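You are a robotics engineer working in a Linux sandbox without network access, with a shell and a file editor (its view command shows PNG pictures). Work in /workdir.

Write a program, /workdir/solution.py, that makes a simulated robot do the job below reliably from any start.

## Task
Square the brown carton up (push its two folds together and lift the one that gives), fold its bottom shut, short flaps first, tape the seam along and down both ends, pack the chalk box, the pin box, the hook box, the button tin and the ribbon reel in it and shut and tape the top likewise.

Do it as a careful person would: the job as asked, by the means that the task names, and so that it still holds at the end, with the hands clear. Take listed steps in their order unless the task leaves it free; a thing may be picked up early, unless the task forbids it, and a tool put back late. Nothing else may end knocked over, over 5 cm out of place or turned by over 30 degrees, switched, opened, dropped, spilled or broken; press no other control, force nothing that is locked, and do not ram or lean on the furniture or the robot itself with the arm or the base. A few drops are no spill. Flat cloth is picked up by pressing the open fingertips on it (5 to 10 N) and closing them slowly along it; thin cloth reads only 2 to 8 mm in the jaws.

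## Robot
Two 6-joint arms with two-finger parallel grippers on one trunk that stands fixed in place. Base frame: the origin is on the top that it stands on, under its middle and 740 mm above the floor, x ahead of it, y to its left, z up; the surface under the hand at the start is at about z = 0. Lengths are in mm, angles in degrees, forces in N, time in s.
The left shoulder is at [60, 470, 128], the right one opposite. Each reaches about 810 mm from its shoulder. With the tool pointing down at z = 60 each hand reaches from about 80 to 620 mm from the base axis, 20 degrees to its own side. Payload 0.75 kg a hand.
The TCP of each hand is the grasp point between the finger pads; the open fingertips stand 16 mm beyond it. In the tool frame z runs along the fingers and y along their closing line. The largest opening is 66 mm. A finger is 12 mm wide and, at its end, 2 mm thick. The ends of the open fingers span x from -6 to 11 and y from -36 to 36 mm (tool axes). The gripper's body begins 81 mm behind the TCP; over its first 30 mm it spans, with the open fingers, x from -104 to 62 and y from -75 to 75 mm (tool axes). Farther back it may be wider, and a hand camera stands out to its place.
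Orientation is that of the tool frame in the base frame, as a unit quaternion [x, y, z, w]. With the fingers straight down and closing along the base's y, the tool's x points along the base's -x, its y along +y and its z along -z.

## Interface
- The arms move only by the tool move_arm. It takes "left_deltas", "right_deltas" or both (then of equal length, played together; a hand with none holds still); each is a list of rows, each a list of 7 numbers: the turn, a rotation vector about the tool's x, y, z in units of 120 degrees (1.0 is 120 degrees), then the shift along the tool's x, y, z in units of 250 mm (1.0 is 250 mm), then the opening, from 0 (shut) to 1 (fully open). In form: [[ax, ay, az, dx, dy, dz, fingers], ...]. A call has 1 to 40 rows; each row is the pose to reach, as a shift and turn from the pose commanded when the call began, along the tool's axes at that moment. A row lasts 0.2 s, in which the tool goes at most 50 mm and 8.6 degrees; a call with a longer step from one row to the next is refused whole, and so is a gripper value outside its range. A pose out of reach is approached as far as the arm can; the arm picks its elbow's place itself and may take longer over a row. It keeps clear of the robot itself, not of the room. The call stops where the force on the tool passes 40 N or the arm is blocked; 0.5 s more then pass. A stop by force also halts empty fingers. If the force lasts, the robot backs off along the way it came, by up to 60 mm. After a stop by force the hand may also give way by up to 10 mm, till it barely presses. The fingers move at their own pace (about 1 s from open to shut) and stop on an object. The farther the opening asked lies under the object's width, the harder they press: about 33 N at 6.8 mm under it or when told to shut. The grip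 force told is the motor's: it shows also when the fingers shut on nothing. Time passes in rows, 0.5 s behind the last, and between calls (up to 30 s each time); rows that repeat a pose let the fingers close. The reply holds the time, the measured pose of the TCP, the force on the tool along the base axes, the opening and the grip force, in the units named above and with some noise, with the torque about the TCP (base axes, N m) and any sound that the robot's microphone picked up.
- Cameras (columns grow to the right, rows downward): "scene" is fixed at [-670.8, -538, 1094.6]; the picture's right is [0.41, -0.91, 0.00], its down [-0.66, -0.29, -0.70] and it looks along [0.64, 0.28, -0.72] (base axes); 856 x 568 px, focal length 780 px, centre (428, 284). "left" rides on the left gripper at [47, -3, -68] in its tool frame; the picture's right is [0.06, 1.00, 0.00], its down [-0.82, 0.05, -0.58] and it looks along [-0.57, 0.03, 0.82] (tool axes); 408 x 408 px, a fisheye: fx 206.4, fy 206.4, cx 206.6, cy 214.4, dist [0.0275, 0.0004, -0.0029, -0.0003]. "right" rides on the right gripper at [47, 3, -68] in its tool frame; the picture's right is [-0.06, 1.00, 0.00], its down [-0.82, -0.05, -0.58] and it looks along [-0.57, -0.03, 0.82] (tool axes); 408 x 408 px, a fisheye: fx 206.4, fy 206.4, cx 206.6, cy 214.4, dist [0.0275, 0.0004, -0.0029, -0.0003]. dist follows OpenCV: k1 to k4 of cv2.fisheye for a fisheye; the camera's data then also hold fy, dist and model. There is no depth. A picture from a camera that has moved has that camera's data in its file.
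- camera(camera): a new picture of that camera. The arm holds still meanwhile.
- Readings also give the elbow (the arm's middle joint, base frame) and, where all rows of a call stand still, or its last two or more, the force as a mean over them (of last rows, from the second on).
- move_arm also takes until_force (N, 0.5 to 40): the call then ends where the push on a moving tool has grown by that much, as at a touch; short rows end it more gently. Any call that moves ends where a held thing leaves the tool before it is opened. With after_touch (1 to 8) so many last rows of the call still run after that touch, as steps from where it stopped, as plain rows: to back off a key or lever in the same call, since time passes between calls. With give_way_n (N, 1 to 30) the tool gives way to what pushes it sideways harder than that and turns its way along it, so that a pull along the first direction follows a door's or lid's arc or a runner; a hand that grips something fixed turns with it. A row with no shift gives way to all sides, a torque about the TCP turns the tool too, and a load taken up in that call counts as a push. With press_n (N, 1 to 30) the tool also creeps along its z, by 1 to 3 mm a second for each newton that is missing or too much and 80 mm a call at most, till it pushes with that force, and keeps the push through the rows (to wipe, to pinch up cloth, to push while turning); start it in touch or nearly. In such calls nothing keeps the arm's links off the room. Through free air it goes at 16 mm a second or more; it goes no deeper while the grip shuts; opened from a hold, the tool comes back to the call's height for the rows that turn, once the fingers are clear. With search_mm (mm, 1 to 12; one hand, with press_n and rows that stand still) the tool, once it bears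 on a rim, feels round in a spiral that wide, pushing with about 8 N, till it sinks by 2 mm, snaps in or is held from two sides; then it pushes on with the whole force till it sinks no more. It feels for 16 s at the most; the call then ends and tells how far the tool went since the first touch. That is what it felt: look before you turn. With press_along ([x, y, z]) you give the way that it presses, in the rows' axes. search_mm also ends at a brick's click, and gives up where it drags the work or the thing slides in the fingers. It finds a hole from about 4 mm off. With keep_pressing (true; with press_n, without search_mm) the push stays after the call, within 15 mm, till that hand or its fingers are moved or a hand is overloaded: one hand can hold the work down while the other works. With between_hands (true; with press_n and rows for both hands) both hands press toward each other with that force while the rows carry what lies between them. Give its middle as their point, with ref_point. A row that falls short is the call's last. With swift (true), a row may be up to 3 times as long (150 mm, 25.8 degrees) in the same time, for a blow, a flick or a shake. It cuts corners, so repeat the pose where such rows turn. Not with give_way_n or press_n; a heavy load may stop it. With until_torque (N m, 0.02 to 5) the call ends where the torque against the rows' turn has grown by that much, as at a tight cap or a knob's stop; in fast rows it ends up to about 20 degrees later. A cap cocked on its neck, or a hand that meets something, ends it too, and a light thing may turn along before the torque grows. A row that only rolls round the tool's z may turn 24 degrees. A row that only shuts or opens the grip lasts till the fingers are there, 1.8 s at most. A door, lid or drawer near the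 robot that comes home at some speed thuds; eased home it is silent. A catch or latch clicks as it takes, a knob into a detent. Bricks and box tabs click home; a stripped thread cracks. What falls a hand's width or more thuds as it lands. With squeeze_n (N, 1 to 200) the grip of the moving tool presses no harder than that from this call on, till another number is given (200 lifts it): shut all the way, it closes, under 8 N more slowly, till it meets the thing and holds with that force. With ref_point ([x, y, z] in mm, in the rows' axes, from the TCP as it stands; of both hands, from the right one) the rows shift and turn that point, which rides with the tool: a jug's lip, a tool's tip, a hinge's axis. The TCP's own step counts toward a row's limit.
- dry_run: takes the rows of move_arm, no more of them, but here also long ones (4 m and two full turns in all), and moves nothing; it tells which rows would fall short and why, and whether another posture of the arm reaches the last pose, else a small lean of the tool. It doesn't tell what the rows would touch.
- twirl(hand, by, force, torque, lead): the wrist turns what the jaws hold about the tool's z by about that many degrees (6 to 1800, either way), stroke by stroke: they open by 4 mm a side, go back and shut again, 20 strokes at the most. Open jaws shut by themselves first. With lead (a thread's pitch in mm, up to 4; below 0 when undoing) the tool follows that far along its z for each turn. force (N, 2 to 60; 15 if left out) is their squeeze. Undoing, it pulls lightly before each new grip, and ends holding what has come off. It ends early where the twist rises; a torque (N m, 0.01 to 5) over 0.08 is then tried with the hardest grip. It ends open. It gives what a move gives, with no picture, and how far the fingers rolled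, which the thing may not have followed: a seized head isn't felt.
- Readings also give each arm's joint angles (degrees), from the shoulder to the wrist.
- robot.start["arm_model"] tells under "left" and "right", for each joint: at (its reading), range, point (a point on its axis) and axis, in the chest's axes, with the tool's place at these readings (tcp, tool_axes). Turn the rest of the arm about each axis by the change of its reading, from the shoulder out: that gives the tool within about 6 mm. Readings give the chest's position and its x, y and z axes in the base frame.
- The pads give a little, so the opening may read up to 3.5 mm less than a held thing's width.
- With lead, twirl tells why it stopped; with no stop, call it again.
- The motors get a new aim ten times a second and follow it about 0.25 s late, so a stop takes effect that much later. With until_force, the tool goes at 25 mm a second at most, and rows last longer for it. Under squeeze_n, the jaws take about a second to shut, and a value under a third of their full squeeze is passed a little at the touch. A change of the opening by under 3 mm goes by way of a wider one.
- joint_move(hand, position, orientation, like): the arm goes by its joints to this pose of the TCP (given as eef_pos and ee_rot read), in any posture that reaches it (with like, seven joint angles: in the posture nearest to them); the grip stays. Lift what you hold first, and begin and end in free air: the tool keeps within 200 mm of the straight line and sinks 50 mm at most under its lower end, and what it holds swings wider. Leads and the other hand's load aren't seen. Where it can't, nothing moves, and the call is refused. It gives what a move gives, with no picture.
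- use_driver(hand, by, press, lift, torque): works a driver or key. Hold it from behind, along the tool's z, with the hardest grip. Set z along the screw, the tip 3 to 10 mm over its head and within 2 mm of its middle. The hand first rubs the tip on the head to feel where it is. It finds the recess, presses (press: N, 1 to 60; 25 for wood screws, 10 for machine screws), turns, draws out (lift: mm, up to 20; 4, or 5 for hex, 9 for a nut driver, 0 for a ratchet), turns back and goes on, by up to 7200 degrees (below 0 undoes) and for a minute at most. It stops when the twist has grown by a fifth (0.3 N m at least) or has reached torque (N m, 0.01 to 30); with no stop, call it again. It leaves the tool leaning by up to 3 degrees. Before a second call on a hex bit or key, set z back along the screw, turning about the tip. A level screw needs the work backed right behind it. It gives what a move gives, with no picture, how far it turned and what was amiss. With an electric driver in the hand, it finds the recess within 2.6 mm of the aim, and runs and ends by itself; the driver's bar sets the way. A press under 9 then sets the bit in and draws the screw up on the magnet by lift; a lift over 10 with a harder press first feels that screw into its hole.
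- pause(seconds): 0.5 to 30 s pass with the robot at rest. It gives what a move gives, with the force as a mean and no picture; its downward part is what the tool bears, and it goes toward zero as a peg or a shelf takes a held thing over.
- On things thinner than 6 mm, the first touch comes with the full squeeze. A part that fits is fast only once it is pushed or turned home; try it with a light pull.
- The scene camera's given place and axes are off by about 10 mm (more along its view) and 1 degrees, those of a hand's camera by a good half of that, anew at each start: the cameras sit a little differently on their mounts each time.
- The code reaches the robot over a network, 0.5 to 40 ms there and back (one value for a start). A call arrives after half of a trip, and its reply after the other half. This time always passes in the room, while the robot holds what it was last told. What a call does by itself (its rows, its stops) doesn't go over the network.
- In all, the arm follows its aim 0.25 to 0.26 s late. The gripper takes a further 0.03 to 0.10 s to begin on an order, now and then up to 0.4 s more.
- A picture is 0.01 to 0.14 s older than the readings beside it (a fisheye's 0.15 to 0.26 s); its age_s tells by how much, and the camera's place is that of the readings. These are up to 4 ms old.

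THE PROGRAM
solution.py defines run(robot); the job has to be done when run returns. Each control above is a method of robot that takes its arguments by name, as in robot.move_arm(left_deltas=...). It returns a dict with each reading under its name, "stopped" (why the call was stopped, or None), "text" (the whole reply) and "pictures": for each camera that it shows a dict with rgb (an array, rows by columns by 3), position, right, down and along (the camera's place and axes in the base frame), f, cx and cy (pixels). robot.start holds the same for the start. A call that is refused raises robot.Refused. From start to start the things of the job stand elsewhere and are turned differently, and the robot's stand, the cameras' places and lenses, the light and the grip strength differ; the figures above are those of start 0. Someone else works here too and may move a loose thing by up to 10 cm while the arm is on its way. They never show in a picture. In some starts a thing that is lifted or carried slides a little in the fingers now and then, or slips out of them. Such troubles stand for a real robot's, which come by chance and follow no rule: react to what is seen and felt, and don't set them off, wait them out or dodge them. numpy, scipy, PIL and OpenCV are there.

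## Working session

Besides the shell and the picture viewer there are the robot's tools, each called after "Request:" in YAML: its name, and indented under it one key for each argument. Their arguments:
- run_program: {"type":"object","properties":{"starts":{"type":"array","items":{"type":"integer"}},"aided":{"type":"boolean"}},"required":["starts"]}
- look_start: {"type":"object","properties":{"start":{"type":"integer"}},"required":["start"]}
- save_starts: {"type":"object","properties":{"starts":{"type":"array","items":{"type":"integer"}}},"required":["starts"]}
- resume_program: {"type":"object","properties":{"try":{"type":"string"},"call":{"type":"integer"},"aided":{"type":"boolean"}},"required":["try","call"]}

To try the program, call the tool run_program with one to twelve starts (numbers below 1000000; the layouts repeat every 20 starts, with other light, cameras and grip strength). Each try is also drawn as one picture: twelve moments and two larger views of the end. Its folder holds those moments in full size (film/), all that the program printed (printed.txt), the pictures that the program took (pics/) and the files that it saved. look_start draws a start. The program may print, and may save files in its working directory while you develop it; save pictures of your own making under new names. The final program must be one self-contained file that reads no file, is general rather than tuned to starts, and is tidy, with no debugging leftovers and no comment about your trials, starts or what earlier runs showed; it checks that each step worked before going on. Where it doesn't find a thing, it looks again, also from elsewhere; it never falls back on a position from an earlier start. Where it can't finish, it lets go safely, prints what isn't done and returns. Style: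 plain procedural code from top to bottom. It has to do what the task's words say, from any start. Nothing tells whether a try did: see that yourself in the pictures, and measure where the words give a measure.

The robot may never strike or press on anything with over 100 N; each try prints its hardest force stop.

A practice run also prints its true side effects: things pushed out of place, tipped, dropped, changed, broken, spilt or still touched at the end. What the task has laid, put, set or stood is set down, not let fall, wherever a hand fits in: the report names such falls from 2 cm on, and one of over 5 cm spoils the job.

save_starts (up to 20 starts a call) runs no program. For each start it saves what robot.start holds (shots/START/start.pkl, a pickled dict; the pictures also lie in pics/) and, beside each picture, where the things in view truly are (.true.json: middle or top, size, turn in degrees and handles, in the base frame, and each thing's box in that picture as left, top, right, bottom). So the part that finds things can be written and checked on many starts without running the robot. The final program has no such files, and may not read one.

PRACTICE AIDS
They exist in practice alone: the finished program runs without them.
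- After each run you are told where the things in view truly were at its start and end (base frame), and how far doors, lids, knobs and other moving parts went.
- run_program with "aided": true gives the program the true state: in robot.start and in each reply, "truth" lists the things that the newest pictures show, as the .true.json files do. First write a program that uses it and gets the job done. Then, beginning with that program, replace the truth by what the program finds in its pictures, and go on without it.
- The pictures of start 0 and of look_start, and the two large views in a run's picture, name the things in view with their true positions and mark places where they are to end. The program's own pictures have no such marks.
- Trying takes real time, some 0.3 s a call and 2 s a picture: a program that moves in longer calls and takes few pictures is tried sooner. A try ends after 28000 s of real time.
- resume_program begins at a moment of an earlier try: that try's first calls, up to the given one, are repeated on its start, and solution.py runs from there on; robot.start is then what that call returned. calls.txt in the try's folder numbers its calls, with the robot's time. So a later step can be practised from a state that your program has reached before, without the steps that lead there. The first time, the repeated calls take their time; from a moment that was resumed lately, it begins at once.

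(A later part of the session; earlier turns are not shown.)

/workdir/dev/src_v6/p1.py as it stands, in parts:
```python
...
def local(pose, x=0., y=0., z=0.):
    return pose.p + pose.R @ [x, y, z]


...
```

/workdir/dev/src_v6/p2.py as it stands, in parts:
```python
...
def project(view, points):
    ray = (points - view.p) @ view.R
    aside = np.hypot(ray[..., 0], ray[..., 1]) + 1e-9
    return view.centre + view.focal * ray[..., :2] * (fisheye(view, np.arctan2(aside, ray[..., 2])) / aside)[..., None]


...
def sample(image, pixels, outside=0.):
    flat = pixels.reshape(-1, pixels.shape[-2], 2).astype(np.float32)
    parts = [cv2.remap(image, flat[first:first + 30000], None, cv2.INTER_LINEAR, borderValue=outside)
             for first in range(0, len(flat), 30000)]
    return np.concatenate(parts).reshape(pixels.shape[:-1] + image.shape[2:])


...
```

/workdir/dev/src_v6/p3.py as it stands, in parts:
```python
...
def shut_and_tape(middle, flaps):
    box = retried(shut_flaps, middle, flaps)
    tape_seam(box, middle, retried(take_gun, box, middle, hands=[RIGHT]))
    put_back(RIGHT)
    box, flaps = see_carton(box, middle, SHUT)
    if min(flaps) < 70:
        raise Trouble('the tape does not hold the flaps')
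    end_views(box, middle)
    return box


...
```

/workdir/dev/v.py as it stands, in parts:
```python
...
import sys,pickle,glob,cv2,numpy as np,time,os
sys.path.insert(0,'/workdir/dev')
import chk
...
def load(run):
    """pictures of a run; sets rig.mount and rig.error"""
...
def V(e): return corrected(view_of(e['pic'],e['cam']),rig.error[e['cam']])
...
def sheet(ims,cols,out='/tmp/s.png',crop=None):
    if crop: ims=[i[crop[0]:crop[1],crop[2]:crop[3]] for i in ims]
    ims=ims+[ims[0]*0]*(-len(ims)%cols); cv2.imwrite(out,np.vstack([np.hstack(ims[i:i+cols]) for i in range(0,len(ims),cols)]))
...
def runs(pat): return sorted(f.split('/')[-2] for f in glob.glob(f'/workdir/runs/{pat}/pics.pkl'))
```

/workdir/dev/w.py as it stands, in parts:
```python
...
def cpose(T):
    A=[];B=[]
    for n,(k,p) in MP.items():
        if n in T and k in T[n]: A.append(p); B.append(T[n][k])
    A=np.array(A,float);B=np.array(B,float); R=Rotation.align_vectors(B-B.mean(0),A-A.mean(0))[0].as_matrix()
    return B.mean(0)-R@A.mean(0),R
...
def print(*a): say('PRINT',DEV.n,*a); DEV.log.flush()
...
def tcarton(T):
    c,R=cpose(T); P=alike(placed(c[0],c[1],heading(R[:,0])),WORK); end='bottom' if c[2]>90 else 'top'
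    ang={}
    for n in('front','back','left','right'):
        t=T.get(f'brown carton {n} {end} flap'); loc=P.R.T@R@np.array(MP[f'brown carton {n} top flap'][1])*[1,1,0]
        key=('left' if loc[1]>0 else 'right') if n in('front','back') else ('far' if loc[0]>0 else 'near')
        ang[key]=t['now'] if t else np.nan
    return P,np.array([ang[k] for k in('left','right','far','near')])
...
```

```bash
cd /workdir; export OMP_NUM_THREADS=1; cat > dev/ev.py <<'E'
"""end views and lid views of runs -> /tmp/s.png ; one row per taping"""
import sys; sys.path.insert(0,'/workdir/dev')
from v import *
def flat(e,origin,du,dv,nu,nv,k=1.5):
    view=V(e); G=origin+du*((np.arange(nu*k)/k)-nu/2)[None,:,None]+dv*((np.arange(nv*k)/k)-nv/2)[:,None,None]
    return sample(e['pic']['rgb'][:,:,::-1].copy(),project(view,G),0)
rows=[]
for run in runs(sys.argv[1]):
    E=load(run)
    for i,e in enumerate(E):
        if 'end_views' in e['label'] and e['cam']=='left':
            T=dict(E[i-1]['truth']); T.update(E[i-2]['truth']); T.update(e['truth']); P,_=tcarton(T); m=cpose(T)[0][2]; a,b=P.R[:,0],P.R[:,1]
            ims=[flat(e,local(P,114,0,m),b,-Z,120,110),flat(E[i-2],local(P,0,0,m+49),-a,b,240,110),flat(E[i-1],local(P,0,0,m+49),-a,b,240,110),flat(E[i+1],local(P,-114,0,m),-b,-Z,120,110)]
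            im=np.hstack(ims); cv2.putText(im,run[9:]+(' B' if m>90 else ' T'),(3,160),0,0.5,(255,255,255),1); rows.append(im)
a,b=int(sys.argv[2]),int(sys.argv[3]); print(len(rows)); sheet(rows[a:b],1)
E
python3 dev/ev.py '067_*' 0 8
```

```text
17
```

View /tmp/s.png

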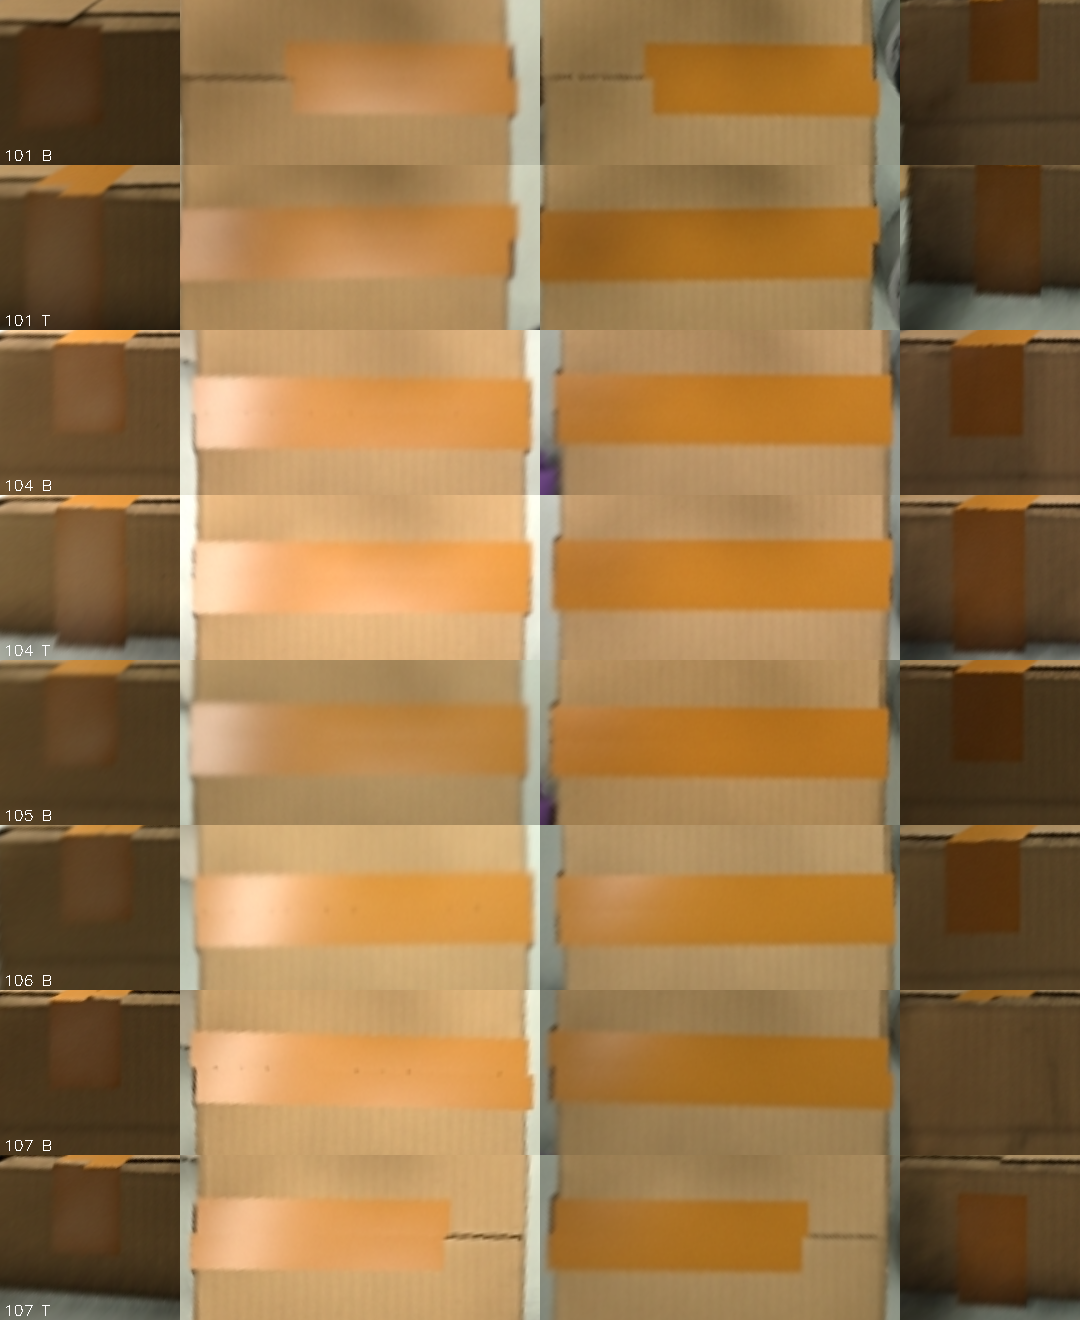

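```bash
cd /workdir && wc -l src/*.py && ls dev runs | head -150
```

```text
  394 src/p1.py
  512 src/p2.py
  799 src/p3.py
 1705 total
dev:
a.png
c1.py
c2.py
c3.py
c4.py
cal.py
cal2.py
cal3.py
cam.py
chk.py
col.py
e1.py
e10.py
e11.py
e12.py
e13.py
e14.py
e15.py
e16.py
e17.py
e18.py
e19.py
e2.py
e20.py
e21.py
e22.py
e23.py
e24.py
e25.py
e26.py
e27.py
e3.py
e4.py
e5.py
e6.py
e7.py
e8.py
e9.py
ev.py
f1.py
f2.py
f3.py
f4.py
fake.py
gun.py
guns.txt
hh.py
jump.py
l.sh
lay.py
layouts.png
lib0.py
lib1.py
m0.png
m1.png
m2.png
m3.png
mk.sh
mont.py
p2_look.py
p2_old.py
q.py
rel.py
sc.py
sheet.py
src_v1
src_v2
src_v3
src_v4
src_v5
src_v6
t.py
t1.py
v.py
w.py

runs:
002_start1
003_start0
004_start0
005_start1
005_start10
005_start11
005_start12
005_start13
005_start14
005_start16
005_start18
005_start4
005_start7
005_start8
005_start9
006_start8
007_start8
008_start8
009_start11
010_start11
011_start11
012_start11
013_start11
014_start9
015_start9
016_start9
017_start9
018_start9
019_start9
020_start9
021_start11
022_start11
023_start11
024_start11
025_start11
026_start11
027_start11
028_start11
029_start11
030_start11
031_start11
032_start11
033_start11
034_start11
035_start11
036_start11
037_start11
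038_start11
039_start11
040_start11
041_start11
042_start11
043_start11
044_start11
045_start0
045_start11
045_start7
046_start0
046_start7
047_start0
047_start7
048_start0
048_start7
049_start0
049_start7
050_start7
051_start7
052_start7
053_start7
054_start7
055_start0
055_start7
```

```bash
cd /workdir && cat src/p1.py
```

```text
"""Squares the brown carton up, tapes its bottom, packs the five trimmings and tapes its top.

Lengths are in mm, angles in degrees, forces in N. A Pose is a point and a rotation matrix in the base frame.
For the carton, a runs along the seam (away from the robot) and b across it (to the left).
"""
import re
from collections import namedtuple
from itertools import combinations
from types import SimpleNamespace

import cv2
import numpy as np
from scipy.spatial.transform import Rotation

X, Y, Z = np.eye(3)
LEFT, RIGHT = 'left', 'right'
Pose = namedtuple('Pose', 'p R')
rig = SimpleNamespace()  # the robot, its last reading, its errors, and what each hand was last told


class Trouble(Exception):
    """A step did not work."""


# ---------------------------------------------------------------- geometry

def sin(angle):
    return np.sin(np.radians(angle))


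def cos(angle):
    return np.cos(np.radians(angle))


def tan(angle):
    return np.tan(np.radians(angle))


def unit(vector):
    return np.asarray(vector, float) / np.linalg.norm(vector)


def level(vector):
    return np.array([vector[0], vector[1], 0.])


def heading(vector):
    return np.degrees(np.arctan2(vector[1], vector[0]))


def wrapped(angle, period=360):
    return (angle + period / 2) % period - period / 2


def turn_by(vector):
    return cv2.Rodrigues(np.radians(vector))[0]


def turn(axis, angle):
    return turn_by(unit(axis) * angle)


def turn_vector(R):
    return np.degrees(Rotation.from_matrix(R).as_rotvec())


def placed(x, y, yaw):
    return Pose(np.array([x, y, 0.]), turn(Z, yaw))


def yaw_of(pose):
    return heading(pose.R[:, 0])


def alike(pose, other):
    """A pose turned by half turns so that it lies as the other does."""
    return placed(*pose.p[:2], yaw_of(other) + wrapped(yaw_of(pose) - yaw_of(other), 180))


def local(pose, x=0., y=0., z=0.):
    return pose.p + pose.R @ [x, y, z]


def shifted(pose, shift):
    return Pose(pose.p + shift, pose.R)


def chained(first, *others):
    """Each pose taken in the frame of the one before."""
    for pose in others:
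        first = Pose(local(first, *pose.p), first.R @ pose.R)
    return first


def inverse(pose):
    return Pose(-pose.R.T @ pose.p, pose.R.T)


def between(start, end, share):
    return Pose(start.p + (end.p - start.p) * share, start.R @ turn_by(turn_vector(start.R.T @ end.R) * share))


def apart(one, other):
    """Distance and angle between two poses."""
    return np.linalg.norm(one.p - other.p), np.linalg.norm(turn_vector(one.R.T @ other.R))


def pointing(fingers, camera_side):
    """Tool orientation with the fingers along one direction and the camera towards another."""
    z = unit(fingers)
    x = unit(camera_side - z * (camera_side @ z))
    return np.column_stack([x, np.cross(z, x), z])


def slanted(toward, angle, camera_side):
    """Fingers down, but slanted by an angle towards a level direction."""
    return pointing(unit(toward) * sin(angle) - Z * cos(angle), camera_side)


def tips_at(point, R):
    return Pose(point - R[:, 2] * 16, R)


DOWN = pointing(-Z, -X)

# ---------------------------------------------------------------- the arms

SHOULDER = {LEFT: np.array([60., 470., 128.]), RIGHT: np.array([60., -470., 128.])}
MIRROR = {LEFT: -1, RIGHT: 1}
UPPER_ARM, FOREARM, HAND_LENGTH = np.array([60., 0., 300.]), 300., 199.7
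JOINT_MIN = np.array([-175., -104., 2., -175., -105., -175.])
JOINT_MAX = np.array([175., 70., 178., 175., 126., 175.])
HAND_CORNERS = np.array([(-104, y, -81) for y in (-21, 21)] + [(62, y, -53) for y in (-15, 15)]
                        + [(x, y, z) for x in (-18, 18) for y in (-75, 75) for z in (-81, -111)], float)
FULL_OPENING = 66.
PAST_SHOULDER = Pose(np.array([335., -470., 390.]), slanted(X, 12, -X))  # clear of the leaflet, and the held gun of the arm


def joints_for(hand, pose):
    """The six joint angles for a tool pose; those of a stretched arm if it is too far."""
    wrist = pose.p - pose.R[:, 2] * HAND_LENGTH - SHOULDER[hand]
    upper = np.linalg.norm(UPPER_ARM)
    span = min(np.linalg.norm(wrist), upper + FOREARM - 0.01)
    azimuth, polar = heading(wrist), np.degrees(np.arccos(unit(wrist)[2]))
    at_shoulder = np.degrees(np.arccos((upper ** 2 + span ** 2 - FOREARM ** 2) / (2 * upper * span)))
    at_wrist = np.degrees(np.arccos((FOREARM ** 2 + span ** 2 - upper ** 2) / (2 * FOREARM * span)))
    lift = polar - at_shoulder - np.degrees(np.arctan2(UPPER_ARM[0], UPPER_ARM[2]))
    M = (turn(Z, azimuth) @ turn(Y, polar + at_wrist)).T @ pose.R
    side = MIRROR[hand]
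    return np.array([side * azimuth, lift, polar + at_wrist - lift, side * heading(M[:, 2]),
                     np.degrees(np.arccos(np.clip(M[2, 2], -1, 1))), side * heading([-M[2, 0], M[2, 1]])])


def pose_for(hand, q):
    side = MIRROR[hand]
    upper = turn(Z, side * q[0]) @ turn(Y, q[1])
    fore = upper @ turn(Y, q[2])
    R = fore @ turn(Z, side * q[3]) @ turn(Y, q[4]) @ turn(Z, side * q[5])
    return Pose(SHOULDER[hand] + upper @ UPPER_ARM + fore[:, 2] * FOREARM + R[:, 2] * HAND_LENGTH, R)


def joint_room(hand, pose):
    """Degrees left to the nearest joint limit, to a stretched arm, or till the left upper arm leans back to the wall."""
    q = joints_for(hand, pose)
    return min((q - JOINT_MIN).min(), (JOINT_MAX - q).min(), q[2] - 25, q[1] + 18 if hand == LEFT else np.inf)


def base_room(hand, pose):
    """How much nearer to the arm's own base the hand may come."""
    return np.linalg.norm((pose.p + HAND_CORNERS @ pose.R.T - SHOULDER[hand])[:, :2], axis=1).min() - 112


def softness(hand, point):
    """Millimetres that the arm gives upwards for each newton."""
    return np.clip((np.linalg.norm(level(point - SHOULDER[hand])) - 90) / 330, 0.2, 1.2)


def bent(hand, pose, offsets):
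    """Where the tool gets to from a pose if the joints turn on by these angles."""
    q = joints_for(hand, pose)
    old, new = pose_for(hand, q), pose_for(hand, q + offsets)
    return Pose(pose.p + new.p - old.p, new.R)


def pose_of(hand):
    """Where the tool truly is: its reading, corrected for the joints' errors."""
    read = Pose(np.array(rig.reading[hand + '_eef_pos'], float), Rotation.from_quat(rig.reading[hand + '_ee_rot']).as_matrix())
    return bent(hand, read, rig.error[hand][:6])


def tips_of(hand):
    return local(pose_of(hand), z=16)


def force_on(hand):
    return np.array(rig.reading[hand + '_contact_force'], float)


def width_of(hand):
    return rig.reading[hand + '_width']


def camera_pose(shot):
    axes = np.column_stack([shot['right'], shot['down'], shot['along']])
    return Pose(np.array(shot['position'], float), Rotation.from_matrix(axes).as_matrix())


def connect(robot):
    rig.robot, rig.reading = robot, robot.start
    rig.error = {hand: np.zeros(12) for hand in SHOULDER}  # of the six joints, then of the camera's turn and place
    rig.aim = {hand: pose_of(hand) for hand in SHOULDER}
    rig.opening = {hand: FULL_OPENING for hand in SHOULDER}
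    rig.mount, rig.heard = {}, []
    rig.taken = {}  # for a hand that carries something, the pose in which it took it
    rig.gun_home = None  # that pose for the tape gun when it was first taken
    for hand, tool in rig.aim.items():
        camera = camera_pose(robot.start['pictures'][hand])
        rig.mount[hand] = Pose(tool.R.T @ (camera.p - tool.p), tool.R.T @ camera.R)


def rows_for(hand, path):
    (p0, R0), *told = [bent(hand, pose, -rig.error[hand][:6]) for pose in [rig.aim[hand]] + path]
    opening = min(1., rig.opening[hand] / FULL_OPENING)
    return [[*map(float, turn_vector(R0.T @ R) / 120), *map(float, R0.T @ (p - p0) / 250), float(opening)] for p, R in told]


def play(paths, hold=0, may_stop=False, **options):
    """Sends one pose a row to each hand. Tells whether it ran to its end; an unforeseen stop is Trouble.

    After a stop both arms aim at where they stand. A row that is just out of reach ends a call, and the next one goes on."""
    count = max(len(path) for path in paths.values()) + hold
    paths = {hand: (path + path[-1:] * count)[:count] for hand, path in paths.items()}
    while all(paths.values()):
        lead_in = in_steps({hand: [rig.aim[hand], path[0]] for hand, path in paths.items()}, 45, 8)
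        paths = {hand: lead_in[hand] + path[1:] for hand, path in paths.items()}
        rig.reading = rig.robot.move_arm(**{hand + '_deltas': rows_for(hand, path[:40]) for hand, path in paths.items()}, **options)
        stopped, text = rig.reading['stopped'], rig.reading['text']
        rig.heard += re.findall(r'\w+', ' '.join(re.findall(r'^heard(.*)', text, re.MULTILINE)))
        short = re.search(r'(\w+) hand out of reach.*?row (\d+).*?short by ([\d.]+)', text)
        played = int(short[2]) if short else 40
        for hand, path in paths.items():
            rig.aim[hand], paths[hand] = path[:played][-1], path[played:]
        if stopped:
            rig.aim = {hand: pose_of(hand) for hand in SHOULDER}
        elif short:
            hand, gap = short[1], float(short[3])
            rig.aim[hand] = between(rig.aim[hand], pose_of(hand), gap / max(gap, apart(rig.aim[hand], pose_of(hand))[0], 1))
            stopped = 'a place is out of reach' if gap > 6 else None
        if stopped and (may_stop or 'until_force' in options):
            return False
        if stopped:
            raise Trouble(stopped)
    return True


def in_steps(ways, mm, deg):
    """Divides the hands' ways, each a list of poses, into common steps of at most mm and deg."""
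    paths = {hand: [] for hand in ways}
    for leg in range(min(len(way) for way in ways.values()) - 1):
        lengths = np.array([apart(way[leg], way[leg + 1]) for way in ways.values()])
        count = max(1, int(np.ceil((lengths / [mm, deg]).max())))
        for hand, way in ways.items():
            paths[hand] += [between(way[leg], way[leg + 1], (row + 1) / count) for row in range(count)]
    return paths


def move(left=None, right=None, mm=30., deg=7., **options):
    """Straight lines through a pose or a list of poses for each hand."""
    ways = {hand: [rig.aim[hand]] + (goal if isinstance(goal, list) else [goal])
            for hand, goal in ((LEFT, left), (RIGHT, right)) if goal is not None}
    return play(in_steps(ways, mm, deg), **options)


def joint_path(hand, start, goal):
    first, last = joints_for(hand, start), joints_for(hand, goal)
    if last[2] < 13:
        raise Trouble('a place is out of reach')
    fine = [start] + [pose_for(hand, q) for q in np.linspace(first, last, 21)[1:]]
    count = int(np.ceil(20 * (np.array([apart(*pair) for pair in zip(fine, fine[1:])]) / [40, 7.5]).max())) + 1
    return [pose_for(hand, q) for q in np.linspace(first, last, count + 1)[1:]]


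def swing(left=None, right=None, **options):
    """Goes by the joints, so that the wrist never meets its limit. The right hand passes its shoulder high up."""
    paths = {}
    if left is not None:
        paths[LEFT] = joint_path(LEFT, rig.aim[LEFT], left)
    if right is not None:
        stops = [rig.aim[RIGHT], right]
        if (stops[0].p[1] - PAST_SHOULDER.p[1]) * (right.p[1] - PAST_SHOULDER.p[1]) < -2500:
            stops.insert(1, PAST_SHOULDER)
        paths[RIGHT] = [pose for leg in zip(stops, stops[1:]) for pose in joint_path(RIGHT, *leg)]
    return play(paths, **options)


def nudge(hand, shift, **options):
    return move(**{hand: shifted(rig.aim[hand], shift)}, **options)


def settle(*hands):
    """Takes up what the soft joints lag behind their aim."""
    goals = {hand: rig.aim[hand] for hand in hands}
    rig.aim.update({hand: pose_of(hand) for hand in hands})
    move(**goals, hold=1)


def follow(left=None, right=None, mm=12., deg=7., most=22.):
    """Like move, but step by step, aiming beyond each pose by as much as a load holds the soft arm back."""
    ways = {hand: [rig.aim[hand]] + way for hand, way in ((LEFT, left), (RIGHT, right)) if way}
    lead = {hand: np.zeros(3) for hand in ways}
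    for poses in zip(*in_steps(ways, mm, deg).values()):
        move(**{hand: shifted(pose, lead[hand]) for hand, pose in zip(ways, poses)}, mm=10)
        for hand, pose in zip(ways, poses):
            lead[hand] += 0.6 * (pose.p - pose_of(hand).p)
            lead[hand] *= most / max(most, np.linalg.norm(lead[hand]))


def touch(hand, direction, distance):
    """Feels along a direction; tells whether it met something."""
    goal = shifted(rig.aim[hand], unit(direction) * distance)
    met = not move(**{hand: goal}, mm=min(5, 5 * softness(hand, goal.p)), until_force=4)
    rig.aim[hand] = Pose(rig.aim[hand].p, goal.R)
    return met


def press_down(hand, force):
    """Lowers a hand that is at most a little above something till it bears on it; tells whether it does."""
    for _ in range(8):
        missing = force - force_on(hand)[2]
        if missing < 1:
            return True
        nudge(hand, -Z * np.clip(missing * 0.6, 3, 7), mm=7)
    return False


def set_jaws(hand, opening, **options):
    rig.opening[hand] = opening
    play({hand: [rig.aim[hand]]}, hold=5, **options)


def wait(seconds):
    rig.reading = rig.robot.pause(seconds=seconds)


def take_hold(hand, name, width, force):
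    """Shuts the jaws on a thing that is to be carried."""
    set_jaws(hand, 0, squeeze_n=force)
    if not -6 < width_of(hand) - width < 8:
        raise Trouble(f'the hand has not got the {name}')
    rig.taken[hand] = Pose(pose_of(hand).p, rig.aim[hand].R)


def put_back(hand):
    grasp = rig.taken[hand]
    swing(**{hand: shifted(grasp, Z * 190)})
    move(**{hand: shifted(grasp, Z * 70)}, hold=1)
    settle(hand)
    move(**{hand: grasp}, mm=8, hold=1, may_stop=True)
    settle(hand)
    set_jaws(hand, min(FULL_OPENING, width_of(hand) + 32))
    del rig.taken[hand]
    nudge(hand, Z * 120)


def withdraw(hands=(LEFT, RIGHT)):
    """Frees the hands and lifts them, away from the camera pole. What they carry goes back where it lay."""
    rig.taken = {hand: grasp for hand, grasp in rig.taken.items() if width_of(hand) > 12}
    for hand in hands:
        rig.aim[hand] = pose_of(hand)
        if hand not in rig.taken:
            rig.opening[hand] = min(FULL_OPENING, width_of(hand) + 14)
    play({hand: [rig.aim[hand]] for hand in hands}, hold=3, may_stop=True)
    for hand in hands:
        nudge(hand, Z * np.clip(230 - rig.aim[hand].p[2], 110 if hand in rig.taken else 20, 200), mm=20, may_stop=True)
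        nudge(hand, -Y * MIRROR[hand] * np.clip(200 - abs(rig.aim[hand].p[1]), 0, 100), mm=20, may_stop=True)
        if hand in rig.taken:
            put_back(hand)


def tried(step, *arguments, hands=(LEFT, RIGHT)):
    """Returns a step's result, or else True. After Trouble it withdraws the hands and returns None."""
    try:
        return step(*arguments) or True
    except Trouble as trouble:
        print(f'Setback: {trouble}.')
        withdraw(hands)
        return None


def retried(step, *arguments, hands=(LEFT, RIGHT)):
    """Gives a step that begins with a look three tries."""
    return tried(step, *arguments, hands=hands) or tried(step, *arguments, hands=hands) or step(*arguments)
```

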